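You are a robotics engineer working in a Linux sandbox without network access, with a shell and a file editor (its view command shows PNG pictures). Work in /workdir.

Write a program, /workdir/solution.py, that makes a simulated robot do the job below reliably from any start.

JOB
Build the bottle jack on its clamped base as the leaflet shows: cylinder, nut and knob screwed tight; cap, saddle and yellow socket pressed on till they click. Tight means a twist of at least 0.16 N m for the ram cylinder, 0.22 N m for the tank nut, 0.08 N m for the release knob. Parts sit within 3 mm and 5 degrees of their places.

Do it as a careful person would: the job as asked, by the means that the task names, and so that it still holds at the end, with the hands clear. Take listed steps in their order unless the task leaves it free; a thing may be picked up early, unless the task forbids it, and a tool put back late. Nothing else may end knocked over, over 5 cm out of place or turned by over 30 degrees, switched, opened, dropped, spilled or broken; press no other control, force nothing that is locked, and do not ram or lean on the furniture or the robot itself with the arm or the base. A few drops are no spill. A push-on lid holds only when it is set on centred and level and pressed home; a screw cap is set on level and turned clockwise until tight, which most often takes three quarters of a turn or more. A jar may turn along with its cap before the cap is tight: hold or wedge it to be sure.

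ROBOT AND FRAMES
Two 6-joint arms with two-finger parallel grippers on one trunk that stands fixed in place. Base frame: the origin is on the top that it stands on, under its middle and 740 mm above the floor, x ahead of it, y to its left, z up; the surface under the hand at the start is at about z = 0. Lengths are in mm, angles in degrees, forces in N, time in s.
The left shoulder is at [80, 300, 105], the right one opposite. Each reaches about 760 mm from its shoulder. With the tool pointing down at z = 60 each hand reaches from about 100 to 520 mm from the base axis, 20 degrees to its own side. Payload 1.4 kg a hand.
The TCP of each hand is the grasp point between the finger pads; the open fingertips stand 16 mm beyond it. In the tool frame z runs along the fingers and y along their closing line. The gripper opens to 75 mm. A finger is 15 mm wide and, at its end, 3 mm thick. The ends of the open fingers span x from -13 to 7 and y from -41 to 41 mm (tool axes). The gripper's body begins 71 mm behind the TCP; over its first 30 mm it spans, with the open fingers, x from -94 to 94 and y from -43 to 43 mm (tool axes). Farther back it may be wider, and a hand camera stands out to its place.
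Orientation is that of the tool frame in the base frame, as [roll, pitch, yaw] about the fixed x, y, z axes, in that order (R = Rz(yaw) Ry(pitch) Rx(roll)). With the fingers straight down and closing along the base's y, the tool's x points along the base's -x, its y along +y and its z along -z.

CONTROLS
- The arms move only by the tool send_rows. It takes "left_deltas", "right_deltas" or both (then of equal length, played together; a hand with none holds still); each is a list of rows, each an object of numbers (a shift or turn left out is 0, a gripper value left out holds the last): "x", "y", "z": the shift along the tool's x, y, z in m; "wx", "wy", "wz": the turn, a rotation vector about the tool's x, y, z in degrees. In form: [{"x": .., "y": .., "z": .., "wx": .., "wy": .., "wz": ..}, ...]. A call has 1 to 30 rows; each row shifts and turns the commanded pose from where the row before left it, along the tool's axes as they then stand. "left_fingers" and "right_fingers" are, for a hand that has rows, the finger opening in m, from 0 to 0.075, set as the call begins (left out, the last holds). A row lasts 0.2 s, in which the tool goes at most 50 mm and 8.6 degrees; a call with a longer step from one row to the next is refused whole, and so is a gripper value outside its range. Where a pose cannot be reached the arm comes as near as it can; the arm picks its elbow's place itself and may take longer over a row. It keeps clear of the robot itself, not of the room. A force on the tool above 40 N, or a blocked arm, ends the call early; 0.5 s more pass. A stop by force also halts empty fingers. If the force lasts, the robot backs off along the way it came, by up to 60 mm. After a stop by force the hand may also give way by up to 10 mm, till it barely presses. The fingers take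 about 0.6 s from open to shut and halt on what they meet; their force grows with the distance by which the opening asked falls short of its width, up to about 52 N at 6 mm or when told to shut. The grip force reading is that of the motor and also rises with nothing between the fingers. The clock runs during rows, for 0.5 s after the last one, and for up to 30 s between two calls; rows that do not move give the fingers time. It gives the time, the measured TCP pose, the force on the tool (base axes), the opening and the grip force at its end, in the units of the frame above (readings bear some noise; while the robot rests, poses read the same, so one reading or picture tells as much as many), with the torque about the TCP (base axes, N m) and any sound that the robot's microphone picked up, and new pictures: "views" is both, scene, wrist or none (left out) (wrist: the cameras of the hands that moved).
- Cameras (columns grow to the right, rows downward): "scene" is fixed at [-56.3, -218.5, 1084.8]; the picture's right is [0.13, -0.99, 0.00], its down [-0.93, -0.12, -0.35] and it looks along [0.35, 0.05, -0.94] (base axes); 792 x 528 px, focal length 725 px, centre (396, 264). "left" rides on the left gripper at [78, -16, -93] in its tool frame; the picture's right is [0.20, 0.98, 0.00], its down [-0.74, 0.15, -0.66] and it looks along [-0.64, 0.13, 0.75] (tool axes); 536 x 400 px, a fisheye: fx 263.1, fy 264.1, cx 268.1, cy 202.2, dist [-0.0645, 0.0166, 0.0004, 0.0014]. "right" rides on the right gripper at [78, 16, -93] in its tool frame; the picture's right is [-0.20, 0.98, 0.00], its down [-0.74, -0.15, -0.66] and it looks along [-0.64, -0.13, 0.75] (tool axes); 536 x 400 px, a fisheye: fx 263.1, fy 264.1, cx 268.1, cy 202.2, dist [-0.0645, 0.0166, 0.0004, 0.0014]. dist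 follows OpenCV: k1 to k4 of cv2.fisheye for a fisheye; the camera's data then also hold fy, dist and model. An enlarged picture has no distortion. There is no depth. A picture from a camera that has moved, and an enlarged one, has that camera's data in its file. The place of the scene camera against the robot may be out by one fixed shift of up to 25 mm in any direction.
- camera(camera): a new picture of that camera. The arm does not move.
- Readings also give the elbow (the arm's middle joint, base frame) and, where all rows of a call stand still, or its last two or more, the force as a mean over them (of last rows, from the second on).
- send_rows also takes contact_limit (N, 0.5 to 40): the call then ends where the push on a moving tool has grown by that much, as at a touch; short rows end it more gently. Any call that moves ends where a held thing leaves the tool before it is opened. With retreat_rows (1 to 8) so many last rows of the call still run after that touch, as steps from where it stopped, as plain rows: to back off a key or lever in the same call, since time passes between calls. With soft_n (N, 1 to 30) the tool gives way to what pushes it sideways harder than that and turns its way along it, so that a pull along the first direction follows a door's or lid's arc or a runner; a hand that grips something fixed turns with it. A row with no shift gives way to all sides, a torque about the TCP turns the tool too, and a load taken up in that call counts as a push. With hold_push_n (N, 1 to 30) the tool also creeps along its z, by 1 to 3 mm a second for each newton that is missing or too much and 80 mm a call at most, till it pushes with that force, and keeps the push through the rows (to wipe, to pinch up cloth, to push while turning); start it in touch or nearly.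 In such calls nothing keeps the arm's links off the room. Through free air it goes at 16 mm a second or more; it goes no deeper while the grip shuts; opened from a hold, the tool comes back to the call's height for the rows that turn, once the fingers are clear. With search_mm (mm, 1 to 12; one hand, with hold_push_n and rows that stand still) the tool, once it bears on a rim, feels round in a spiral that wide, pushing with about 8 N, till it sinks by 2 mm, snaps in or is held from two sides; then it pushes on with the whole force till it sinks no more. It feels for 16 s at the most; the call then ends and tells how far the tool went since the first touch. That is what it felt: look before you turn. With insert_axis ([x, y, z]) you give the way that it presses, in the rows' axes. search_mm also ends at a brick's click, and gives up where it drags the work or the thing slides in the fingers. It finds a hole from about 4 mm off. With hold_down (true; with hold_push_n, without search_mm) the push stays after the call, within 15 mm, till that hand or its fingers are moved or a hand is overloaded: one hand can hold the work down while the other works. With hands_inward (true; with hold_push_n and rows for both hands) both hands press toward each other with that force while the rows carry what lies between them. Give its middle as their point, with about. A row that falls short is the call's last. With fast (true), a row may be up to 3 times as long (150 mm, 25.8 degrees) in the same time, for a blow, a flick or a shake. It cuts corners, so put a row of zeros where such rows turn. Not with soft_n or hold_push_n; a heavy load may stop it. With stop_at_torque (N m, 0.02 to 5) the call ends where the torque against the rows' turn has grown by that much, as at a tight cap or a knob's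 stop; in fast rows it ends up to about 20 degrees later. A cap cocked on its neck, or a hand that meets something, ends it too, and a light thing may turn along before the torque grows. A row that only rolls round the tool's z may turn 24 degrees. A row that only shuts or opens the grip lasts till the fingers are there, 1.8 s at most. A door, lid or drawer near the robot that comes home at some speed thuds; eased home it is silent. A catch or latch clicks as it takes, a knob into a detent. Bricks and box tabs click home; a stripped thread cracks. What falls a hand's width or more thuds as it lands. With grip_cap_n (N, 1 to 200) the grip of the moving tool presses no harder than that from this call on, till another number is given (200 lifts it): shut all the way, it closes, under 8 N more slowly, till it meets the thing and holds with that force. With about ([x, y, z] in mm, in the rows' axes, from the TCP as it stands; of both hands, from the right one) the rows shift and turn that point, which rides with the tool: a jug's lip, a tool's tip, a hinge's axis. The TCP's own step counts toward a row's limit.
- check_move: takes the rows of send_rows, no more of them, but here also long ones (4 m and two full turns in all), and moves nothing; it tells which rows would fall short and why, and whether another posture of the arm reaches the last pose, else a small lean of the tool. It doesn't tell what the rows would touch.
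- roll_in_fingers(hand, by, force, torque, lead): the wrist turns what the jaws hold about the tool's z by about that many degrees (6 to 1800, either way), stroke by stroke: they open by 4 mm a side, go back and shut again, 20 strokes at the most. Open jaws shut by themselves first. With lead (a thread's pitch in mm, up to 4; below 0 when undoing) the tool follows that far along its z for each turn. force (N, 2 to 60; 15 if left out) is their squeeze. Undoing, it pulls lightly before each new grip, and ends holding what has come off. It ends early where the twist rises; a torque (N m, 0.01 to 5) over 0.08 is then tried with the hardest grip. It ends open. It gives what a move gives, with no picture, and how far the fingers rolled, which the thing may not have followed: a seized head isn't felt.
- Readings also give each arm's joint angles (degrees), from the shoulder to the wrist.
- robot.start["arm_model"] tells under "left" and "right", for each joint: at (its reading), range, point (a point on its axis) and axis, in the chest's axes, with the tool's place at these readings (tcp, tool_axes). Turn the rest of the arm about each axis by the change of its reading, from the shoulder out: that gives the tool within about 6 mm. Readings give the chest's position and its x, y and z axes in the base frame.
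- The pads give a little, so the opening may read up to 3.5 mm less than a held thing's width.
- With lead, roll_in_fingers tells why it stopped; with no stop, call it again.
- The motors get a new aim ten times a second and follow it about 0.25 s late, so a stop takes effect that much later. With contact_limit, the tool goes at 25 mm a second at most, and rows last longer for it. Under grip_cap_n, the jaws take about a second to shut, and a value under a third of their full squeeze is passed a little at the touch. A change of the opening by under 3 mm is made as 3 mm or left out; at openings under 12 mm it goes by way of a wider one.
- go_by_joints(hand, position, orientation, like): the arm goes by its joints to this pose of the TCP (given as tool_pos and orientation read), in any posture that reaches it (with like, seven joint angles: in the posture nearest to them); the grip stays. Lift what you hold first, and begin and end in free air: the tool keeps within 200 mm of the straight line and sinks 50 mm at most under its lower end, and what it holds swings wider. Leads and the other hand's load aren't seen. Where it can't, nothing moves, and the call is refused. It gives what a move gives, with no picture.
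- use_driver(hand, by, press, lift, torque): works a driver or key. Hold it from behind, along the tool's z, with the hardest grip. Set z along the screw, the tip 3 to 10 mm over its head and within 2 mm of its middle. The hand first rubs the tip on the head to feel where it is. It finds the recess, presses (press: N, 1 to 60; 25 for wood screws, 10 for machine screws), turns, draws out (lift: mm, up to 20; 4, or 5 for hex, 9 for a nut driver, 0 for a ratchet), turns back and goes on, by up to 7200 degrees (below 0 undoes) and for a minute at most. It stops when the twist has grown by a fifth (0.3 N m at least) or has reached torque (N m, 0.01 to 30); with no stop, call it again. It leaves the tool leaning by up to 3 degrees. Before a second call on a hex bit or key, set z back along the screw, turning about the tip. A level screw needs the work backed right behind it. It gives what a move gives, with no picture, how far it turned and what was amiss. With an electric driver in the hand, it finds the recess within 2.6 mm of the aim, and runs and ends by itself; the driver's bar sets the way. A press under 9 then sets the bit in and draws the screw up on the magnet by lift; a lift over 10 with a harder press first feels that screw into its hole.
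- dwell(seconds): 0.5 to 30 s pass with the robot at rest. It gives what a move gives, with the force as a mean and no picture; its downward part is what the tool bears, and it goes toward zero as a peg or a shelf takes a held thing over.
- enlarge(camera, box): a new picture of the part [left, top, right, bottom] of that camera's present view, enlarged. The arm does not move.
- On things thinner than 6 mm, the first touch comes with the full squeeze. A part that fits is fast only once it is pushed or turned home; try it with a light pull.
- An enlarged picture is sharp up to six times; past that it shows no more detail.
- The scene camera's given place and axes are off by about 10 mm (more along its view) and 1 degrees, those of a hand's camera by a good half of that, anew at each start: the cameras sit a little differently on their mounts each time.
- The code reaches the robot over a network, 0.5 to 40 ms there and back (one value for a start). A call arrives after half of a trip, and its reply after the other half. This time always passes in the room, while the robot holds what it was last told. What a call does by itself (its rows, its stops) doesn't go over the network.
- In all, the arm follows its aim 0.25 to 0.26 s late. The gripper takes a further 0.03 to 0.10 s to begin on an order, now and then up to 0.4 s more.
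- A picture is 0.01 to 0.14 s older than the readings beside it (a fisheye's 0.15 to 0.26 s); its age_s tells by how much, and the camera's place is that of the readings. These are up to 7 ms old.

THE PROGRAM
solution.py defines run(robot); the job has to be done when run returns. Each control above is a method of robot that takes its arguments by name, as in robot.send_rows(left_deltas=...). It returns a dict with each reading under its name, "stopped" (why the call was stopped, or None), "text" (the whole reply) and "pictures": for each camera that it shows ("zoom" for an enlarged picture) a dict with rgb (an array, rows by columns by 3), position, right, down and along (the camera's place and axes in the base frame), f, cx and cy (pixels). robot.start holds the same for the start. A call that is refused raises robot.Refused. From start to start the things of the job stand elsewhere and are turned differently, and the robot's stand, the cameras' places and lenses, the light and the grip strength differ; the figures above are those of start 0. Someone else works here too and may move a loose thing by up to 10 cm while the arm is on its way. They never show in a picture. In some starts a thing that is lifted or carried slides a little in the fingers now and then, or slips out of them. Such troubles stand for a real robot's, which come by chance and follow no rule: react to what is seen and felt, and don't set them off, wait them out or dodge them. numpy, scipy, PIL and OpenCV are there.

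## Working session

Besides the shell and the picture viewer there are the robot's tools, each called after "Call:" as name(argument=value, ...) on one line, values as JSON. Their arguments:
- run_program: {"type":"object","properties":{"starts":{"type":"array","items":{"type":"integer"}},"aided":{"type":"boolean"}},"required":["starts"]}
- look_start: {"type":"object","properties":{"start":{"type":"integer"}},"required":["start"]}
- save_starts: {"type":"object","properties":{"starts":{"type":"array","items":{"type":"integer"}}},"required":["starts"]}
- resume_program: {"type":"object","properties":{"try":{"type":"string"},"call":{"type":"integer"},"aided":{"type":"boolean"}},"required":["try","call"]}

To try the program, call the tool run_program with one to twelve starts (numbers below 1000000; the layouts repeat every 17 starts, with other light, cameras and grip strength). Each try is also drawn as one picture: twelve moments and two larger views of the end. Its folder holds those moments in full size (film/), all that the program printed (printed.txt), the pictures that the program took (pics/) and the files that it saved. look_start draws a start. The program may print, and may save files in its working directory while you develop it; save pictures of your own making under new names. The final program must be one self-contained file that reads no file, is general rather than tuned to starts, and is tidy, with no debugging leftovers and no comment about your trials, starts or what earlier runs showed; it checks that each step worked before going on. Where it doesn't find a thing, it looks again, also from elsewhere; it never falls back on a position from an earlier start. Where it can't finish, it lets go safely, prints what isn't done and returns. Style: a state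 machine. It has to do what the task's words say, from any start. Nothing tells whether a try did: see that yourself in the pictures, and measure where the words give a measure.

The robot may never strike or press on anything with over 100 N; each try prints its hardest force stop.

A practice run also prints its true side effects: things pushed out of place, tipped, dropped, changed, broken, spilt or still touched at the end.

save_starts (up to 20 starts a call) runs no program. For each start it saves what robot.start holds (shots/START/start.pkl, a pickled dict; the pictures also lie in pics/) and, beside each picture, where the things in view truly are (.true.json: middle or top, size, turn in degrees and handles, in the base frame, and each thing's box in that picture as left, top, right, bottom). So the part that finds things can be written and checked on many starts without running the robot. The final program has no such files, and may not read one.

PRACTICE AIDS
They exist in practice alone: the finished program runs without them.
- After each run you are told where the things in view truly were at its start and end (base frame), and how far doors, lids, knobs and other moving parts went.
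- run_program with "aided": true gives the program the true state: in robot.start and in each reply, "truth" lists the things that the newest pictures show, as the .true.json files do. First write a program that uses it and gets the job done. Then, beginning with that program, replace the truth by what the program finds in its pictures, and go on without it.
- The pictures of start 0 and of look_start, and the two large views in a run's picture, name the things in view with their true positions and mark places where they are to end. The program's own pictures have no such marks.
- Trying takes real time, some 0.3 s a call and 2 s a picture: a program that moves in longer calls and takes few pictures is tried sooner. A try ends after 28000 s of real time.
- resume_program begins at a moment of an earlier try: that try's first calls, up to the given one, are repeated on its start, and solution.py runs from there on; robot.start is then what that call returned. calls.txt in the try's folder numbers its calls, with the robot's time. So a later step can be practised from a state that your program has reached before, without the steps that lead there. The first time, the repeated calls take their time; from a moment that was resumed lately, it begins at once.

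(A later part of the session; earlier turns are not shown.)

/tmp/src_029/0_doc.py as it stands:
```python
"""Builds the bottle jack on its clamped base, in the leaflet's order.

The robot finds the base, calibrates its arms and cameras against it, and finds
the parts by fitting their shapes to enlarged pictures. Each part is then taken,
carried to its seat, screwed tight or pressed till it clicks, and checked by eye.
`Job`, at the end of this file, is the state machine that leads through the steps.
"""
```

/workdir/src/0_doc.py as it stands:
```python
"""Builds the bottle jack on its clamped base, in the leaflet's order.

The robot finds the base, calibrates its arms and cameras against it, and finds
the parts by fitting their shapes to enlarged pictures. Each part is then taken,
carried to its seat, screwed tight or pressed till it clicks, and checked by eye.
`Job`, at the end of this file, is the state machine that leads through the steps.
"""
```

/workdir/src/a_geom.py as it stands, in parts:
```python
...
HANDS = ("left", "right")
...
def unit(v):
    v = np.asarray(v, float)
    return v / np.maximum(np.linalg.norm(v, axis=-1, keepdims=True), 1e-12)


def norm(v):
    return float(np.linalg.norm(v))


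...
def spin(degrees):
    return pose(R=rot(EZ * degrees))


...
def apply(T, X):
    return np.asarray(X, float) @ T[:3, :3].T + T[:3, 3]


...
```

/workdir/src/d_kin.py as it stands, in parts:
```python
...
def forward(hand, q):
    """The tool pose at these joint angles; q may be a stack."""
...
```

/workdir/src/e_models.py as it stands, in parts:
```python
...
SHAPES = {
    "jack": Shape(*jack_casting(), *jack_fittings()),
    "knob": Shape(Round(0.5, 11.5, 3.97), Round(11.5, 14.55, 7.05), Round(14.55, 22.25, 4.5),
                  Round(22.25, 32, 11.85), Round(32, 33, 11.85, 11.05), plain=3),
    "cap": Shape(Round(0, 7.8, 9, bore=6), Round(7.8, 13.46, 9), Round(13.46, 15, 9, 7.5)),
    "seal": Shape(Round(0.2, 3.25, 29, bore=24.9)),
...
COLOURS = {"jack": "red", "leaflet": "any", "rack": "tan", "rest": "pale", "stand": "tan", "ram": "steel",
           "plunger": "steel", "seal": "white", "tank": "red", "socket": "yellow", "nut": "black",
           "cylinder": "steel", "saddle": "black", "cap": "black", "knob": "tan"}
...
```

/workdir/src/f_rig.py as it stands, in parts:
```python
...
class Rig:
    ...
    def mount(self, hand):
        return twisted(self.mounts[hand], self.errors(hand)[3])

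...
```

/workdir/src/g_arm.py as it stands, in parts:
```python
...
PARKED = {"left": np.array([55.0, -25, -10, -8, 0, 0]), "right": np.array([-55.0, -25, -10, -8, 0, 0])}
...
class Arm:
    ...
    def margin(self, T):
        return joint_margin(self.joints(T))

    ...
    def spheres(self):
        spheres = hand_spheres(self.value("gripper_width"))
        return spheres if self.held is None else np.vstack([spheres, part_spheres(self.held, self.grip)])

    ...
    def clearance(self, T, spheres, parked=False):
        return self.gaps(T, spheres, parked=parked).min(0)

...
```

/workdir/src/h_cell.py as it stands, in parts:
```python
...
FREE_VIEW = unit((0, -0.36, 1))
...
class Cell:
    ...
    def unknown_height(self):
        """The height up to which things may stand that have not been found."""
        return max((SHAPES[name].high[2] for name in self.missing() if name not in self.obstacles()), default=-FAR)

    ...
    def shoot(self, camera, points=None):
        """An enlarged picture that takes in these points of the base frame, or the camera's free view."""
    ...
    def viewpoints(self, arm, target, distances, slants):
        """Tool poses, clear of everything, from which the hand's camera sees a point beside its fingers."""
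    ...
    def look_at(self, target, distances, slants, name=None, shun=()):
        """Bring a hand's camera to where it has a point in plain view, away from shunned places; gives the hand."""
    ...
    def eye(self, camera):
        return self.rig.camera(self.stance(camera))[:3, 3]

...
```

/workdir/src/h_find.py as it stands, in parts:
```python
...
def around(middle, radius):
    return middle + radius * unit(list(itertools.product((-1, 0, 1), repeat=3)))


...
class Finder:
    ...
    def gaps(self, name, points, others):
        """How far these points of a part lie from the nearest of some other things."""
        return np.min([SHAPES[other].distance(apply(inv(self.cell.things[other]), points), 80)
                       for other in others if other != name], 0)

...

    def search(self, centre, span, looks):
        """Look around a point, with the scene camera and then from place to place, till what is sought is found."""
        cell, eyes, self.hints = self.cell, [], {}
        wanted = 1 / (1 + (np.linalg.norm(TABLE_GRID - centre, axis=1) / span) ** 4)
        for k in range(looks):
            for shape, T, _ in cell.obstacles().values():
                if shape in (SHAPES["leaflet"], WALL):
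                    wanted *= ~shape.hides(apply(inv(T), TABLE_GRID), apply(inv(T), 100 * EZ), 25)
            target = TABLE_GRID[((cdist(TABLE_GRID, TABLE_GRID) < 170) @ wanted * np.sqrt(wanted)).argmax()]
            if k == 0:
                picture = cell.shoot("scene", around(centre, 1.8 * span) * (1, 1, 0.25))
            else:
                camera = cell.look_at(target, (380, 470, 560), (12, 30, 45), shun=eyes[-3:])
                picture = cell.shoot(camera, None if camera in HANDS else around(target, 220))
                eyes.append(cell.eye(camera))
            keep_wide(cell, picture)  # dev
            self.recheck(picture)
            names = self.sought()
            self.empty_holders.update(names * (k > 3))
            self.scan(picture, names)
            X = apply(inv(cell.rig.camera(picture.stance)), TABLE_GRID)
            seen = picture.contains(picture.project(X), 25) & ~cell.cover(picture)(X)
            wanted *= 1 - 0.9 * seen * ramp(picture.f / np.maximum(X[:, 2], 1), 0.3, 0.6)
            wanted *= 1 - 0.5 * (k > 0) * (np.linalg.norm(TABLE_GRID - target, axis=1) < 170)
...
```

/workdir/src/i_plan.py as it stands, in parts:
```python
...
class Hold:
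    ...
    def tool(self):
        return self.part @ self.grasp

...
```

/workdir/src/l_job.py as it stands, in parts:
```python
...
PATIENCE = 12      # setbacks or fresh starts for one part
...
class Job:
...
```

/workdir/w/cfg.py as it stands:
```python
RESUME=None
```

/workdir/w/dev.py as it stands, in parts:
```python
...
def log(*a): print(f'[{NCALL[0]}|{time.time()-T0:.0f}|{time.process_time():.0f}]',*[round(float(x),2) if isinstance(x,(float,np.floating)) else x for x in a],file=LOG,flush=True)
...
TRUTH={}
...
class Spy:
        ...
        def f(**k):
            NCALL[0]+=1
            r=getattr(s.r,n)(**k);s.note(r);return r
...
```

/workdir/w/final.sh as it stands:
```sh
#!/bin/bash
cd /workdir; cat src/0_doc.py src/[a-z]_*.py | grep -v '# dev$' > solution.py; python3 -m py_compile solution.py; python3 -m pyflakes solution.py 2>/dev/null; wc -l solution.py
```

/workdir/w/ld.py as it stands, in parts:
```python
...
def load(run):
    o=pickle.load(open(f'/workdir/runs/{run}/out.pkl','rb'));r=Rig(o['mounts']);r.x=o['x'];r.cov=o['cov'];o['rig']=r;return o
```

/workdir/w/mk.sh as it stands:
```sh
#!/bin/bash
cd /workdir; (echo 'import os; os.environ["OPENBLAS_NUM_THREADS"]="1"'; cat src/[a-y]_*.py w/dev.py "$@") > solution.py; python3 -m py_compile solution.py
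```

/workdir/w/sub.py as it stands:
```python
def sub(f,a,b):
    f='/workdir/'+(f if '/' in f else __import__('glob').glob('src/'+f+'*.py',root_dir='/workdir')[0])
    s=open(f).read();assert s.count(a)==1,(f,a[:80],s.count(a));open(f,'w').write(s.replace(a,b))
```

```bash
cd /workdir/w; cat > t235.py <<'E'
from off import *
d='/workdir/runs/042_start235/pics/'
fs=sorted(glob.glob(d+'*_zoom.png'))[:20]
ims=[cv2.resize(cv2.imread(f),(260,200)) for f in fs]
cv2.imwrite('/workdir/w/t235_sheet.png',np.vstack([np.hstack(ims[k:k+5]) for k in range(0,20,5)]))
L={}
for c in('scene','left','right'):
    j=json.load(open(d+f'000_{c}.json'));j['rgb']=cv2.imread(d+f'000_{c}.png')[:,:,::-1];L[c]=j
s0=pickle.load(open(glob.glob('/workdir/shots/14/start.pkl')[0],'rb'))
reply=dict(s0);
class R: start=reply
c=Cell(R)
for h,a in c.arms.items(): a.q=PARKED[h].copy()
print(c.unknown_height(), [ (a.tool()[:3,3].round(), a.gaps(a.tool()[None],a.spheres()).T.round()) for a in c.arms.values()])
for y in range(-600,601,150):
    print(y,[ tuple(len(c.viewpoints(a,np.array([x,y,10.]),(380,470,560),(12,30,45))) for a in c.arms.values()) for x in range(100,801,100)])
E
python3 t235.py
```

```text
264.0 [(array([173., 469., 324.]), array([[ 73., 183.,  54.]])), (array([ 173., -469.,  324.]), array([[ 73., 183.,  54.]]))]
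-600 [(0, 0), (0, 0), (0, 0), (0, 0), (0, 1), (0, 2), (0, 1), (0, 0)]
-450 [(0, 0), (0, 0), (0, 0), (0, 0), (0, 1), (0, 3), (0, 3), (0, 0)]
-300 [(0, 0), (2, 0), (2, 0), (1, 0), (0, 0), (0, 0), (0, 2), (0, 0)]
-150 [(0, 0), (1, 0), (0, 0), (2, 0), (3, 0), (1, 2), (0, 4), (0, 0)]
0 [(0, 0), (0, 0), (0, 0), (1, 1), (1, 1), (2, 2), (0, 0), (0, 0)]
150 [(0, 0), (0, 1), (0, 0), (0, 2), (0, 3), (2, 1), (4, 0), (0, 0)]
300 [(0, 0), (0, 2), (0, 2), (0, 1), (0, 0), (0, 0), (2, 0), (0, 0)]
450 [(0, 0), (0, 0), (0, 0), (0, 0), (1, 0), (3, 0), (2, 0), (0, 0)]
600 [(0, 0), (0, 0), (0, 0), (0, 0), (1, 0), (2, 0), (1, 0), (0, 0)]
```

View /workdir/w/t235_sheet.png

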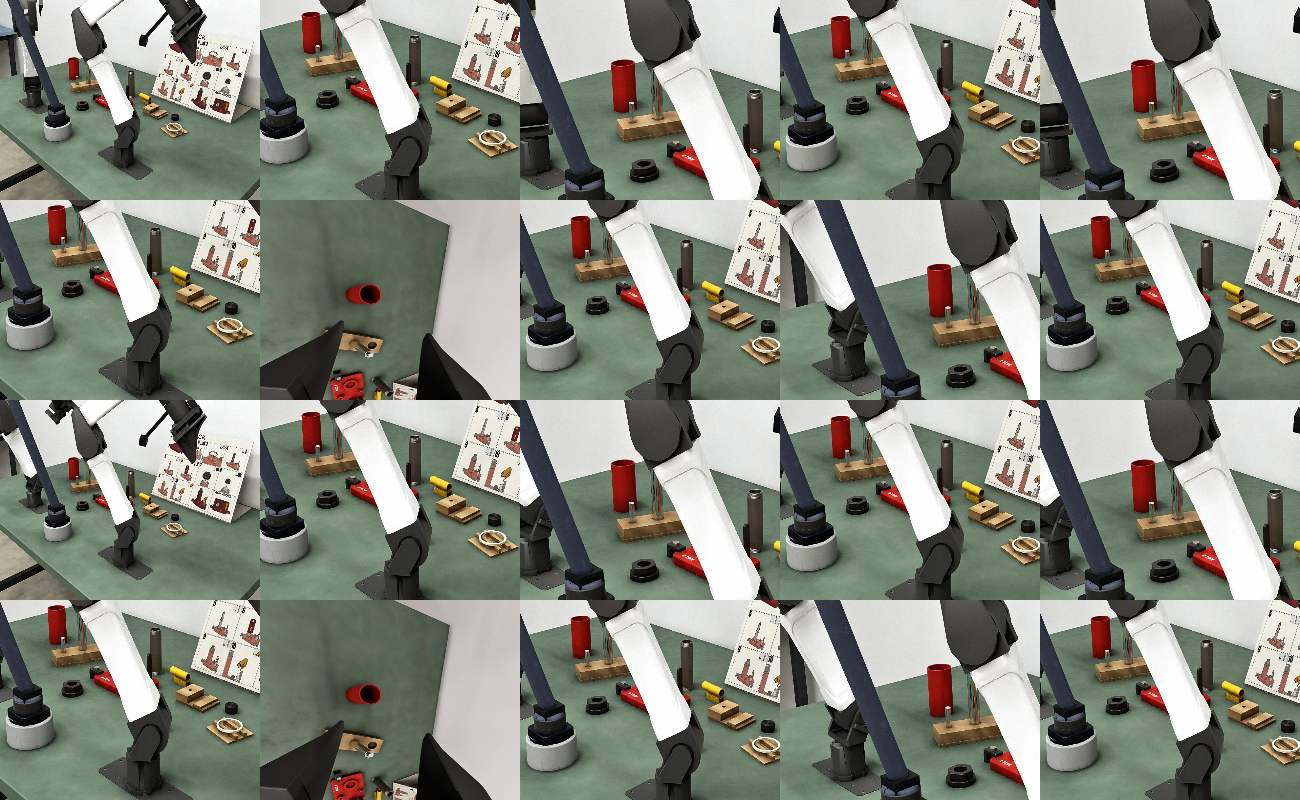

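```bash
cd /workdir/w; cat > t235b.py <<'E'
from off import *
import time
s0=pickle.load(open('/workdir/shots/14/start.pkl','rb'))
class R: start=dict(s0)
c=Cell(R)
for h,a in c.arms.items(): a.q=PARKED[h].copy()
a=c.arms['left'];t=time.time()
q=c.chance.uniform((-90,-60,-54,-60,-84,-114),(90,30,40,-6,84,114),(20000,6))
T=forward('left',q);T=T[T[:,2,3]>270];T=T[a.margin(T)>4];print(len(T));T=T[np.concatenate([a.clearance(T[k:k+1000],a.spheres(),parked=True) for k in range(0,len(T),1000)])>30];print(len(T),time.time()-t)
C=T@c.rig.mount('left');E=C[:,:3,3];D=C[:,:3,:3]@FREE_VIEW
print('steepest free view',np.degrees(np.arccos(-D[:,2])).min())
for y in range(-300,601,150):
    row=[]
    for x in range(100,701,100):
        v=np.array([x,y,10.])-E;ok=(unit(v)*D).sum(1)>math.cos(math.radians(8))
        row.append('%3d:%2.0f/%3.0f'%(ok.sum(),np.degrees(np.arccos(-unit(v)[ok,2])).min(),np.linalg.norm(v[ok],axis=1).min()) if ok.any() else '    -     ')
    print('%4d'%y,*row)
for ds,ss in(((380,470,560),(12,30,45)),((380,440,500,560,620,680),(12,24,36,48)),((420,480,540,600,660),(15,27,38,48,56))):
  t=time.time();print(ds,ss)
  for y in range(0,601,150):
    print(y,[ tuple(len(c.viewpoints(a,np.array([x,y,10.]),ds,ss)) for a in c.arms.values()) for x in range(100,801,100)])
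  print(time.time()-t)
E
python3 t235b.py; cd ..; for d in runs/04[01]_start* runs/03[89]_start*; do echo -n "$(basename $d|cut -d_ -f2|cut -c6-):$(grep -m1 'STATE calibrate' $d/log.txt | cut -d' ' -f1) "; done
```

```text
9478
6991 0.5093600749969482
steepest free view 22.941521667218126
-300   2:44/600   8:42/585  11:26/482  19:40/537  26:36/556  26:44/602  38:47/664
-150     -        1:33/540   2:44/520   5:29/464   8:39/569  16:36/556  32:41/629
   0     -          -          -        1:34/490   2:34/496  11:33/498  22:38/527
 150     -          -          -          -        2:30/526  11:29/475  12:29/496
 300     -          -          -          -          -        4:33/561  11:32/502
 450     -          -          -          -        2:31/499   4:33/522  18:31/521
 600     -          -          -          -        5:25/550  11:34/547  18:41/602
(380, 470, 560) (12, 30, 45)
0 [(0, 0), (0, 0), (0, 0), (1, 1), (1, 1), (2, 2), (0, 0), (0, 0)]
150 [(0, 0), (0, 1), (0, 0), (0, 2), (0, 3), (2, 1), (4, 0), (0, 0)]
300 [(0, 0), (0, 2), (0, 2), (0, 1), (0, 0), (0, 0), (2, 0), (0, 0)]
450 [(0, 0), (0, 0), (0, 0), (0, 0), (1, 0), (3, 0), (2, 0), (0, 0)]
600 [(0, 0), (0, 0), (0, 0), (0, 0), (1, 0), (2, 0), (1, 0), (0, 0)]
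3.067183017730713
(380, 440, 500, 560, 620, 680) (12, 24, 36, 48)
0 [(0, 0), (0, 0), (0, 0), (1, 1), (3, 2), (7, 6), (9, 7), (6, 6)]
150 [(0, 0), (0, 1), (0, 1), (0, 5), (1, 9), (6, 9), (9, 5), (6, 1)]
300 [(0, 3), (0, 9), (0, 7), (0, 8), (1, 6), (2, 4), (6, 2), (7, 1)]
450 [(0, 2), (0, 3), (0, 2), (0, 3), (1, 1), (7, 0), (10, 0), (9, 0)]
600 [(0, 1), (0, 0), (0, 0), (0, 1), (5, 0), (6, 0), (11, 0), (4, 0)]
4.27895450592041
(420, 480, 540, 600, 660) (15, 27, 38, 48, 56)
0 [(0, 0), (0, 0), (0, 0), (1, 1), (4, 4), (8, 8), (11, 11), (7, 7)]
150 [(0, 1), (0, 3), (0, 4), (0, 4), (0, 12), (5, 9), (13, 10), (10, 4)]
300 [(0, 2), (0, 11), (0, 11), (0, 12), (0, 8), (6, 8), (11, 5), (12, 1)]
450 [(0, 3), (0, 8), (0, 4), (0, 6), (3, 3), (8, 0), (12, 0), (11, 0)]
600 [(0, 1), (0, 0), (0, 1), (0, 1), (3, 0), (8, 0), (13, 0), (8, 0)]
5.275781869888306
1000:[19|37|12] 1009:[10|19|4] 1012:[17|31|5] 1013:[9|17|4] 1014:[7|15|3] 1015:[10|20|4] 1016:[7|12|3] 1017:[18|37|6] 1018:[10|17|4] 1019:[7|17|3] 1020:[7|15|3] 191:[10|18|4] 215:[7|16|3] 216:[7|14|3] 217:[7|12|2] 218:[7|15|3] 219:[7|12|2] 220:[7|15|2] 221:[10|26|4] 222:[10|20|2] 223:[7|11|2] 224:[8|17|3] 225:[7|12|2] 226:[11|22|3] 188:[10|18|4] 189:[7|14|3] 190:[7|10|2] 191:[10|22|3] 192:[12|28|5] 193:[10|15|3] 194:[10|19|3] 195:[16|31|4] 196:[7|12|2] 197:[11|17|3] 198:[10|26|4] 199:[7|11|2] 1000:[33|72|9] 1001:[7|14|2] 1002:[7|15|2] 1003:[7|15|3] 1004:[10|24|3] 1005:[7|13|2] 1006:[9|24|3] 1007:[7|14|2] 1008:[7|16|2] 1009:[10|22|4] 1010:[12|31|5] 1011:[7|13|3] 
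```

```bash
cd /workdir/w; cat exp11.py; python3 - <<'E'
from sub import sub
sub('h_find','''    def search(self, centre, span, looks):''','''    def overlook(self, target, shun):
        """A wide picture of the table at or near a point. Till the jack is found, the hands keep higher up."""
        cell = self.cell
        ranges = ((380, 470, 560), (12, 30, 45)) if "jack" in cell.things else ((460, 510, 560, 610, 660), (27, 35, 43, 50))
        for scatter in (10, 50, 90, 130, 170):
            camera = cell.look_at(target + scatter * spin(cell.chance.uniform(0, 360))[:3, 0], *ranges, shun=shun)
            if camera in HANDS:
                return cell.shoot(camera)
        return cell.shoot("scene", around(target, 220))

    def search(self, centre, span, looks):''')
sub('h_find','''            if k == 0:
                picture = cell.shoot("scene", around(centre, 1.8 * span) * (1, 1, 0.25))
            else:
                camera = cell.look_at(target, (380, 470, 560), (12, 30, 45), shun=eyes[-3:])
                picture = cell.shoot(camera, None if camera in HANDS else around(target, 220))
                eyes.append(cell.eye(camera))
''','''            if k == 0:
                picture = cell.shoot("scene", around(centre, 1.8 * span) * (1, 1, 0.25))
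            else:
                picture = self.overlook(target, eyes[-3:])
                eyes.append(cell.eye(picture.camera))
''')
E
grep -n "def search(self, centre" -A42 ../src/h_find.py | grep -n "dev"; grep -n "def find_jack" -A8 ../src/l_job.py
```

```text
def run(robot):
    global PATIENCE;PATIENCE=5
    robot=Spy(robot)
    try:
        job=Job(robot);c=job.cell
        def take2():
            c.built.append(job.name);return job.next_part
        take2.__name__='take';job.take=take2
        job.run(job.wake)
        ns=[n for n in c.things if n in TRUTH and n!='leaflet']
        A=np.array([apply(c.things[n],SHAPES[n].middle)[:2] for n in ns]);B=np.array([TRUTH[n]['centre'][:2] for n in ns])
        a=(A-A.mean(0))@(1,1j);b=(B-B.mean(0))@(1,1j);r=(b*a.conj()).sum();e=np.abs(b-a*r/abs(r))
        log('RESID',{n:round(float(x),1) for n,x in zip(ns,e) if x>5},'unseen',[n for n in COLOURS if n not in c.things],'tilt',[(n,TRUTH[n]['tilt'],round(tilt_of(c.things[n]))) for n in ns if abs((TRUTH[n]['tilt'] or 0)-tilt_of(c.things[n]))>5])
        log('END',c.built)
    except Exception:
        import traceback;log(traceback.format_exc());print('CRASH')
15:262-            keep_wide(cell, picture)  # dev
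48:    def find_jack(self):
49-        if "jack" not in self.cell.things and not self.finder.search(380 * EX, 330, 10):
50-            raise Setback("the jack's base is not to be seen")
51-        self.cell.sight_jack("scene")
52-        return self.calibrate
53-
54-    def calibrate(self):
55-        for arm in self.cell.arms.values():
56-            if not self.cell.calibrate(arm):
```

```bash
cd /workdir/w; cat > exp12.py <<'E'
def run(robot):
    global PATIENCE;PATIENCE=4
    robot=Spy(robot)
    try:
        job=Job(robot);c=job.cell;f=job.finder
        blind=int(abs(c.lenses['scene']['position'][0])*10)%2
        scan0,seeds0=f.scan,f.seeds
        def scan(p,names):
            if 'jack' not in c.things: log('LOOK',p.camera,'blind',blind)
            if p.camera=='scene' and 'jack' not in c.things: return
            return scan0(p,names)
        def seeds(p,n,free):
            return [] if blind and n=='jack' and p.camera=='scene' else seeds0(p,n,free)
        f.scan,f.seeds=scan,seeds
        def next_part(): return None
        job.next_part=next_part
        job.run(job.wake)
        ns=[n for n in c.things if n in TRUTH and n!='leaflet']
        A=np.array([apply(c.things[n],SHAPES[n].middle)[:2] for n in ns]);B=np.array([TRUTH[n]['centre'][:2] for n in ns])
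        a=(A-A.mean(0))@(1,1j);b=(B-B.mean(0))@(1,1j);r=(b*a.conj()).sum();e=np.abs(b-a*r/abs(r))
        log('RESID',{n:round(float(x),1) for n,x in zip(ns,e) if x>8},'unseen',[n for n in COLOURS if n not in c.things])
        log('END',c.built)
    except Exception:
        import traceback;log(traceback.format_exc());print('CRASH')
E
cd ..; w/mk.sh w/cfg.py w/exp12.py
```

```text
(no output)
```

Call:
run_program(starts=[235,1021,1022,1023,1024,1029,1030,1036], aided=true)

```text
start 235: the program ran to its end; ended at 129 s after 69 calls; force stops 0; side effects: none; picture: runs/043_start235/film.png
truly, at the start (base frame, mm): tank seal middle [325.0, -295.0, 14.0], turned -103.0 degrees; jack ram middle [350.0, 281.0, 77.0], turned -111.0 degrees; oil tank middle [378.0, 454.0, 50.0], turned -98.0 degrees; pump plunger middle [296.0, 302.0, 36.0], turned -111.0 degrees; release knob middle [228.0, -187.0, 17.0], turned 80.0 degrees; ram cylinder middle [430.0, 51.0, 56.0], turned 111.0 degrees; tank nut middle [194.0, 117.0, 12.0], turned 155.0 degrees; jack saddle middle [401.0, -239.0, 8.0], turned 0.0 degrees; handle socket middle [433.0, -39.0, 16.0], turned 176.0 degrees; tube rack middle [357.0, 278.0, 13.0], turned -111.0 degrees; seal rest middle [325.0, -295.0, 6.0], turned -103.0 degrees; valve stand middle [380.0, -150.0, 11.0], turned -90.0 degrees; leaflet middle [614.0, -211.0, 133.0], turned -89.0 degrees
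truly, at the end (base frame, mm): tank seal middle [325.0, -295.0, 14.0], turned -103.0 degrees; jack ram middle [350.0, 281.0, 77.0], turned -111.0 degrees; oil tank middle [378.0, 454.0, 50.0], turned -98.0 degrees; pump plunger middle [296.0, 302.0, 36.0], turned -111.0 degrees; overload valve cap middle [130.0, -206.0, 8.0], turned 63.0 degrees; release knob middle [228.0, -187.0, 17.0], turned 80.0 degrees; ram cylinder middle [430.0, 51.0, 56.0], turned 111.0 degrees; tank nut middle [194.0, 117.0, 12.0], turned 155.0 degrees; jack saddle middle [401.0, -239.0, 8.0], turned 0.0 degrees; handle socket middle [433.0, -39.0, 16.0], turned 176.0 degrees; valve stand middle [380.0, -150.0, 11.0], turned -90.0 degrees; seal rest middle [325.0, -295.0, 6.0], turned -103.0 degrees; tube rack middle [357.0, 278.0, 13.0], turned -111.0 degrees; leaflet middle [614.0, -211.0, 133.0], turned -89.0 degrees

start 1021: the program ran to its end; ended at 124 s after 65 calls; force stops 0; side effects: none; picture: runs/043_start1021/film.png
truly, at the start (base frame, mm): tank seal middle [230.0, 37.0, 14.0], turned -122.0 degrees; jack ram middle [705.0, 211.0, 77.0], turned -139.0 degrees; oil tank middle [490.0, 21.0, 50.0], turned 25.0 degrees; pump plunger middle [667.0, 255.0, 36.0], turned -139.0 degrees; overload valve cap middle [220.0, -17.0, 8.0], turned -124.0 degrees; release knob middle [342.0, 276.0, 17.0], turned -96.0 degrees; ram cylinder middle [477.0, 397.0, 56.0], turned 12.0 degrees; tank nut middle [456.0, 270.0, 12.0], turned -17.0 degrees; jack saddle middle [129.0, 61.0, 8.0], turned -152.0 degrees; handle socket middle [370.0, 372.0, 16.0], turned -13.0 degrees; leaflet middle [457.0, -236.0, 133.0], turned -136.0 degrees; valve stand middle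 [375.0, -21.0, 11.0], turned -135.0 degrees; seal rest middle [230.0, 37.0, 6.0], turned -122.0 degrees; tube rack middle [709.0, 206.0, 13.0], turned -139.0 degrees
truly, at the end (base frame, mm): tank seal middle [230.0, 37.0, 14.0], turned -122.0 degrees; jack ram middle [705.0, 211.0, 77.0], turned -139.0 degrees; oil tank middle [490.0, 21.0, 50.0], turned 25.0 degrees; pump plunger middle [667.0, 255.0, 36.0], turned -139.0 degrees; overload valve cap middle [220.0, -17.0, 8.0], turned -124.0 degrees; release knob middle [342.0, 276.0, 17.0], turned -96.0 degrees; ram cylinder middle [477.0, 397.0, 56.0], turned 12.0 degrees; tank nut middle [456.0, 270.0, 12.0], turned -17.0 degrees; jack saddle middle [129.0, 61.0, 8.0], turned -152.0 degrees; handle socket middle [370.0, 372.0, 16.0], turned -13.0 degrees; seal rest middle [230.0, 37.0, 6.0], turned -122.0 degrees; valve stand middle [375.0, -21.0, 11.0], turned -135.0 degrees

start 1022: the program ran to its end; ended at 137 s after 73 calls; force stops 0; side effects: none; picture: runs/043_start1022/film.png
truly, at the start (base frame, mm): tank seal middle [327.0, -514.0, 14.0], turned -126.0 degrees; jack ram middle [404.0, -8.0, 77.0], turned -83.0 degrees; oil tank middle [140.0, -20.0, 50.0], turned -29.0 degrees; pump plunger middle [347.0, -15.0, 36.0], turned -83.0 degrees; overload valve cap middle [273.0, -151.0, 8.0], turned -21.0 degrees; release knob middle [233.0, -250.0, 17.0], turned 106.0 degrees; ram cylinder middle [409.0, 101.0, 56.0], turned 14.0 degrees; tank nut middle [331.0, 147.0, 12.0], turned 109.0 degrees; jack saddle middle [120.0, -479.0, 8.0], turned 13.0 degrees; handle socket middle [304.0, -382.0, 16.0], turned 128.0 degrees; valve stand middle [430.0, -400.0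, 11.0], turned -90.0 degrees; leaflet middle [591.0, -453.0, 133.0], turned -93.0 degrees; seal rest middle [327.0, -514.0, 6.0], turned -126.0 degrees; tube rack middle [411.0, -7.0, 13.0], turned -83.0 degrees
truly, at the end (base frame, mm): tank seal middle [327.0, -514.0, 14.0], turned -126.0 degrees; jack ram middle [404.0, -8.0, 77.0], turned -83.0 degrees; oil tank middle [140.0, -20.0, 50.0], turned -29.0 degrees; pump plunger middle [347.0, -15.0, 36.0], turned -83.0 degrees; overload valve cap middle [273.0, -151.0, 8.0], turned -21.0 degrees; release knob middle [233.0, -250.0, 17.0], turned 106.0 degrees; ram cylinder middle [409.0, 101.0, 56.0], turned 14.0 degrees; tank nut middle [331.0, 147.0, 12.0], turned 109.0 degrees; jack saddle middle [120.0, -479.0, 8.0], turned 13.0 degrees; handle socket middle [304.0, -382.0, 16.0], turned 128.0 degrees; tube rack middle [411.0, -7.0, 13.0], turned -83.0 degrees; seal rest middle [327.0, -514.0, 6.0], turned -126.0 degrees; valve stand middle [430.0, -400.0, 11.0], turned -90.0 degrees

start 1023: the program ran to its end; ended at 171 s after 82 calls; force stops 0; side effects: none; picture: runs/043_start1023/film.png
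truly, at the start (base frame, mm): tank seal middle [209.0, -428.0, 14.0], turned -124.0 degrees; jack ram middle [387.0, 88.0, 77.0], turned -91.0 degrees; oil tank middle [301.0, 1.0, 50.0], turned 170.0 degrees; pump plunger middle [329.0, 89.0, 36.0], turned -91.0 degrees; overload valve cap middle [257.0, -355.0, 8.0], turned 101.0 degrees; release knob middle [354.0, -286.0, 17.0], turned 87.0 degrees; ram cylinder middle [277.0, -180.0, 56.0], turned -13.0 degrees; tank nut middle [625.0, 129.0, 12.0], turned 20.0 degrees; jack saddle middle [492.0, -68.0, 8.0], turned -70.0 degrees; handle socket middle [220.0, -274.0, 16.0], turned -16.0 degrees; valve stand middle [430.0, -300.0, 11.0], turned -90.0 degrees; tube rack middle [394.0, 87.0, 13.0], turned -91.0 degrees; leaflet middle [614.0, -405.0, 133.0], turned -85.0 degrees; seal rest middle [209.0, -428.0, 6.0], turned -124.0 degrees
truly, at the end (base frame, mm): tank seal middle [209.0, -428.0, 14.0], turned -124.0 degrees; jack ram middle [387.0, 88.0, 77.0], turned -91.0 degrees; oil tank middle [301.0, 1.0, 50.0], turned 170.0 degrees; pump plunger middle [329.0, 89.0, 36.0], turned -91.0 degrees; overload valve cap middle [257.0, -355.0, 8.0], turned 101.0 degrees; release knob middle [354.0, -286.0, 17.0], turned 87.0 degrees; ram cylinder middle [277.0, -180.0, 56.0], turned -13.0 degrees; tank nut middle [625.0, 129.0, 12.0], turned 20.0 degrees; jack saddle middle [492.0, -68.0, 8.0], turned -70.0 degrees; handle socket middle [220.0, -274.0, 16.0], turned -16.0 degrees; tube rack middle [394.0, 87.0, 13.0], turned -91.0 degrees; seal rest middle [209.0, -428.0, 6.0], turned -124.0 degrees

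start 1024: the program ran to its end; ended at 147 s after 76 calls; force stops 0; side effects: none; picture: runs/043_start1024/film.png
truly, at the start (base frame, mm): tank seal middle [169.0, -168.0, 14.0], turned -93.0 degrees; jack ram middle [399.0, 313.0, 77.0], turned -91.0 degrees; oil tank middle [161.0, 176.0, 50.0], turned -74.0 degrees; pump plunger middle [341.0, 314.0, 36.0], turned -91.0 degrees; overload valve cap middle [476.0, 182.0, 8.0], turned 10.0 degrees; release knob middle [519.0, -110.0, 17.0], turned 119.0 degrees; ram cylinder middle [169.0, 437.0, 56.0], turned 34.0 degrees; tank nut middle [244.0, 327.0, 12.0], turned 95.0 degrees; jack saddle middle [264.0, -317.0, 8.0], turned 95.0 degrees; handle socket middle [305.0, -93.0, 16.0], turned 53.0 degrees; tube rack middle [406.0, 313.0, 13.0], turned -91.0 degrees; valve stand middle [430.0, -100.0, 11.0], turned -90.0 degrees; leaflet middle [659.0, -187.0, 133.0], turned -88.0 degrees; seal rest middle [169.0, -168.0, 6.0], turned -93.0 degrees
truly, at the end (base frame, mm): tank seal middle [169.0, -168.0, 14.0], turned -93.0 degrees; jack ram middle [399.0, 313.0, 77.0], turned -91.0 degrees; oil tank middle [161.0, 176.0, 50.0], turned -74.0 degrees; pump plunger middle [341.0, 314.0, 36.0], turned -91.0 degrees; overload valve cap middle [476.0, 182.0, 8.0], turned 10.0 degrees; release knob middle [519.0, -110.0, 17.0], turned 119.0 degrees; ram cylinder middle [169.0, 437.0, 56.0], turned 34.0 degrees; tank nut middle [244.0, 327.0, 12.0], turned 95.0 degrees; jack saddle middle [264.0, -317.0, 8.0], turned 95.0 degrees; handle socket middle [305.0, -93.0, 16.0], turned 53.0 degrees; valve stand middle [430.0, -100.0, 11.0], turned -90.0 degrees; leaflet middle [659.0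, -187.0, 133.0], turned -88.0 degrees; seal rest middle [169.0, -168.0, 6.0], turned -93.0 degrees; tube rack middle [406.0, 313.0, 13.0], turned -91.0 degrees

start 1029: the program ran to its end; ended at 134 s after 66 calls; force stops 0; side effects: none; picture: runs/043_start1029/film.png
truly, at the start (base frame, mm): tank seal middle [161.0, -93.0, 14.0], turned -105.0 degrees; jack ram middle [372.0, 432.0, 77.0], turned -105.0 degrees; oil tank middle [368.0, 593.0, 50.0], turned 179.0 degrees; pump plunger middle [316.0, 447.0, 36.0], turned -105.0 degrees; overload valve cap middle [324.0, -54.0, 8.0], turned 33.0 degrees; release knob middle [164.0, 88.0, 17.0], turned 28.0 degrees; ram cylinder middle [535.0, 213.0, 56.0], turned -154.0 degrees; tank nut middle [526.0, 304.0, 12.0], turned 122.0 degrees; jack saddle middle [337.0, 44.0, 8.0], turned 3.0 degrees; handle socket middle [325.0, -228.0, 16.0], turned -116.0 degrees; leaflet middle [592.0, -185.0, 133.0], turned -94.0 degrees; tube rack middle [379.0, 430.0, 13.0], turned -105.0 degrees; valve stand middle [430.0, 0.0, 11.0], turned -90.0 degrees; seal rest middle [161.0, -93.0, 6.0], turned -105.0 degrees
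truly, at the end (base frame, mm): tank seal middle [161.0, -93.0, 14.0], turned -105.0 degrees; jack ram middle [372.0, 432.0, 77.0], turned -105.0 degrees; oil tank middle [368.0, 593.0, 50.0], turned 179.0 degrees; pump plunger middle [316.0, 447.0, 36.0], turned -105.0 degrees; overload valve cap middle [324.0, -54.0, 8.0], turned 33.0 degrees; release knob middle [164.0, 88.0, 17.0], turned 28.0 degrees; ram cylinder middle [535.0, 213.0, 56.0], turned -154.0 degrees; tank nut middle [526.0, 304.0, 12.0], turned 122.0 degrees; jack saddle middle [337.0, 44.0, 8.0], turned 3.0 degrees; handle socket middle [325.0, -228.0, 16.0], turned -116.0 degrees; seal rest middle [161.0, -93.0, 6.0], turned -105.0 degrees; valve stand middle [430.0, 0.0, 11.0], turned -90.0 degrees; leaflet middle [592.0, -185.0, 133.0], turned -94.0 degrees; tube rack middle [379.0, 430.0, 13.0], turned -105.0 degrees

start 1030: the program ran to its end; ended at 111 s after 58 calls; force stops 0; side effects: none; picture: runs/043_start1030/film.png
truly, at the start (base frame, mm): tank seal middle [238.0, -100.0, 14.0], turned -102.0 degrees; jack ram middle [359.0, 374.0, 77.0], turned -79.0 degrees; oil tank middle [508.0, 558.0, 50.0], turned -13.0 degrees; pump plunger middle [302.0, 363.0, 36.0], turned -79.0 degrees; overload valve cap middle [495.0, -42.0, 8.0], turned -68.0 degrees; release knob middle [271.0, 171.0, 17.0], turned -144.0 degrees; ram cylinder middle [207.0, 524.0, 56.0], turned 140.0 degrees; tank nut middle [173.0, 301.0, 12.0], turned -80.0 degrees; jack saddle middle [150.0, -11.0, 8.0], turned -149.0 degrees; handle socket middle [90.0, 128.0, 16.0], turned 96.0 degrees; tube rack middle [366.0, 375.0, 13.0], turned -79.0 degrees; seal rest middle [238.0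, -100.0, 6.0], turned -102.0 degrees; valve stand middle [430.0, 0.0, 11.0], turned -90.0 degrees; leaflet middle [640.0, -80.0, 133.0], turned -85.0 degrees
truly, at the end (base frame, mm): tank seal middle [238.0, -100.0, 14.0], turned -102.0 degrees; jack ram middle [359.0, 374.0, 77.0], turned -79.0 degrees; oil tank middle [508.0, 558.0, 50.0], turned -13.0 degrees; pump plunger middle [302.0, 363.0, 36.0], turned -79.0 degrees; overload valve cap middle [495.0, -42.0, 8.0], turned -68.0 degrees; release knob middle [271.0, 171.0, 17.0], turned -144.0 degrees; ram cylinder middle [207.0, 524.0, 56.0], turned 140.0 degrees; tank nut middle [173.0, 301.0, 12.0], turned -80.0 degrees; jack saddle middle [150.0, -11.0, 8.0], turned -149.0 degrees; handle socket middle [90.0, 128.0, 16.0], turned 96.0 degrees; tube rack middle [366.0, 375.0, 13.0], turned -79.0 degrees

start 1036: the program ran to its end; ended at 150 s after 71 calls; force stops 0; side effects: none; picture: runs/043_start1036/film.png
truly, at the start (base frame, mm): tank seal middle [336.0, -587.0, 14.0], turned -104.0 degrees; jack ram middle [464.0, -117.0, 77.0], turned -68.0 degrees; oil tank middle [132.0, -1.0, 50.0], turned -28.0 degrees; pump plunger middle [411.0, -139.0, 36.0], turned -68.0 degrees; overload valve cap middle [227.0, -358.0, 8.0], turned 155.0 degrees; release knob middle [477.0, -268.0, 17.0], turned -67.0 degrees; tank nut middle [230.0, -288.0, 12.0], turned 93.0 degrees; jack saddle middle [258.0, -482.0, 8.0], turned -162.0 degrees; handle socket middle [557.0, -295.0, 16.0], turned 52.0 degrees; tube rack middle [471.0, -114.0, 13.0], turned -68.0 degrees; valve stand middle [430.0, -500.0, 11.0], turned -90.0 degrees; seal rest middle [336.0, -587.0, 6.0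], turned -104.0 degrees; leaflet middle [588.0, -573.0, 133.0], turned -93.0 degrees
truly, at the end (base frame, mm): tank seal middle [336.0, -587.0, 14.0], turned -104.0 degrees; oil tank middle [132.0, -1.0, 50.0], turned -28.0 degrees; overload valve cap middle [227.0, -358.0, 8.0], turned 155.0 degrees; release knob middle [477.0, -268.0, 17.0], turned -67.0 degrees; ram cylinder middle [174.0, -209.0, 56.0], turned 60.0 degrees; tank nut middle [230.0, -288.0, 12.0], turned 93.0 degrees; jack saddle middle [258.0, -482.0, 8.0], turned -162.0 degrees; handle socket middle [557.0, -295.0, 16.0], turned 52.0 degrees; seal rest middle [336.0, -587.0, 6.0], turned -104.0 degrees; valve stand middle [430.0, -500.0, 11.0], turned -90.0 degrees; tube rack middle [471.0, -114.0, 13.0], turned -68.0 degrees
```

```bash
cd /workdir; for d in runs/043_start*; do echo "$(basename $d) $(grep LOOK $d/log.txt | awk '{printf "%s%s ",substr($3,1,1),$5}') | $(grep -E 'SETBACK|BUG|RESID' $d/log.txt | cut -c1-110|tr '\n' ';')"; done
```

```text
043_start1021 s0 l0  | [65|114|16] RESID {} unseen [];
043_start1022 s0 l0  | [73|135|21] RESID {} unseen [];
043_start1023 s0 r0  | [82|152|22] RESID {} unseen [];
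043_start1024 s0 r0  | [76|138|21] RESID {} unseen [];
043_start1029 s1 l1  | [66|126|17] RESID {} unseen [];
043_start1030 s0 r0  | [58|107|15] RESID {} unseen [];
043_start1036 s0 r0 l0  | [71|130|19] RESID {} unseen [];
043_start235 s0 r0  | [69|126|18] RESID {} unseen [];
```

```bash
cd /workdir; w/final.sh; cp solution.py w/final_v2.py; cd w; ls ../shots | tr '\n' ' '; ls ../shots/3/pics; python3 - <<'E'
import json,glob
j=json.load(open(glob.glob('/workdir/shots/3/pics/*scene*.true.json')[0]))
print(str(j)[:700])
E
sed -n 1,12p lib.py | cut -c1-160; grep -n "TRUTH\b" dev.py | head -5 | cut -c1-260
```

```text
2811 solution.py
0 1 10 11 12 13 14 15 16 2 3 4 5 6 7 8 9 000_left.json
000_left.png
000_left.true.json
000_right.json
000_right.png
000_right.true.json
000_scene.json
000_scene.png
000_scene.true.json
{'time_s': 0.0, 'things': [{'name': 'tank seal', 'centre': [209.0, -428.0, 14.0], 'size': [58.0, 58.0, 4.0], 'yaw': -124.0, 'tilt': 0, 'foot_top_z': [12.0, 16.0], 'box': [407, 366, 434, 388]}, {'name': 'jack ram', 'centre': [387.0, 88.0, 77.0], 'size': [24.0, 24.0, 142.0], 'yaw': -91.0, 'tilt': 0, 'foot_top_z': [6.0, 148.0], 'box': [329, 194, 341, 236]}, {'name': 'oil tank', 'centre': [301.0, 1.0, 50.0], 'size': [56.0, 56.0, 100.0], 'yaw': 170.0, 'tilt': 0, 'foot_top_z': [0.0, 100.0], 'box': [318, 232, 341, 277]}, {'name': 'pump plunger', 'centre': [329.0, 89.0, 36.0], 'size': [12.0, 12.0, 60.0], 'yaw': -91.0, 'tilt': 0, 'foot_top_z': [6.0, 66.0], 'box': [316, 229, 321, 244]}, {'name': 'over
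import glob,pickle,sys,time,os
for _f in sorted(glob.glob('/workdir/src/[a-y]_*.py')): exec(compile(open(_f).read(),_f,'exec'))
np.set_printoptions(precision=2,suppress=True,linewidth=170)
def overlay(pic,items,scale=1,gain=1.0):
    im=(255*(pic.rgb[:,:,::-1]/255.)**(1/gain)).astype(np.uint8)
    im=cv2.resize(im,None,fx=scale,fy=scale,interpolation=cv2.INTER_CUBIC)
    for k,(shape,T) in enumerate(items):
        X,_=shape.visible_edges(inv(T)[:3,3])
        for u in (pic.project(apply(T,X))+0.5)*scale-0.5:
            if np.abs(u).max()<1e4: cv2.circle(im,(int(round(u[0]*16)),int(round(u[1]*16))),12,[(255,255,0),(255,0,255),(0,255,255),(0,255,0)][k%4],-1,cv2.LINE_
    return im
def grid(ims,cols,size=None,name='/workdir/w/t.png'):
8:TRUTH={}
14:        for t in r.get('truth') or []: TRUTH[NAMES.get(t['name'],t['name'])]=dict(t,call=NCALL[0])
41:    pickle.dump(dict(call=NCALL[0],lenses=c.lenses,mounts=r.mounts,x=r.x,mean=r.mean,cov=r.cov,s=[(s['expect'].__name__,None if s['stance'] is None else s['stance'].__dict__,s['fit']) for s in r.sightings],things=c.things,built=c.built,truth=TRUTH,arms={h:(
45:    r.mounts,r.x,r.mean,r.cov=d['mounts'],d['x'],d['mean'],d['cov'];c.things,c.built=d['things'],d['built'];NCALL[0]=d['call'];TRUTH.update(d['truth'])
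```

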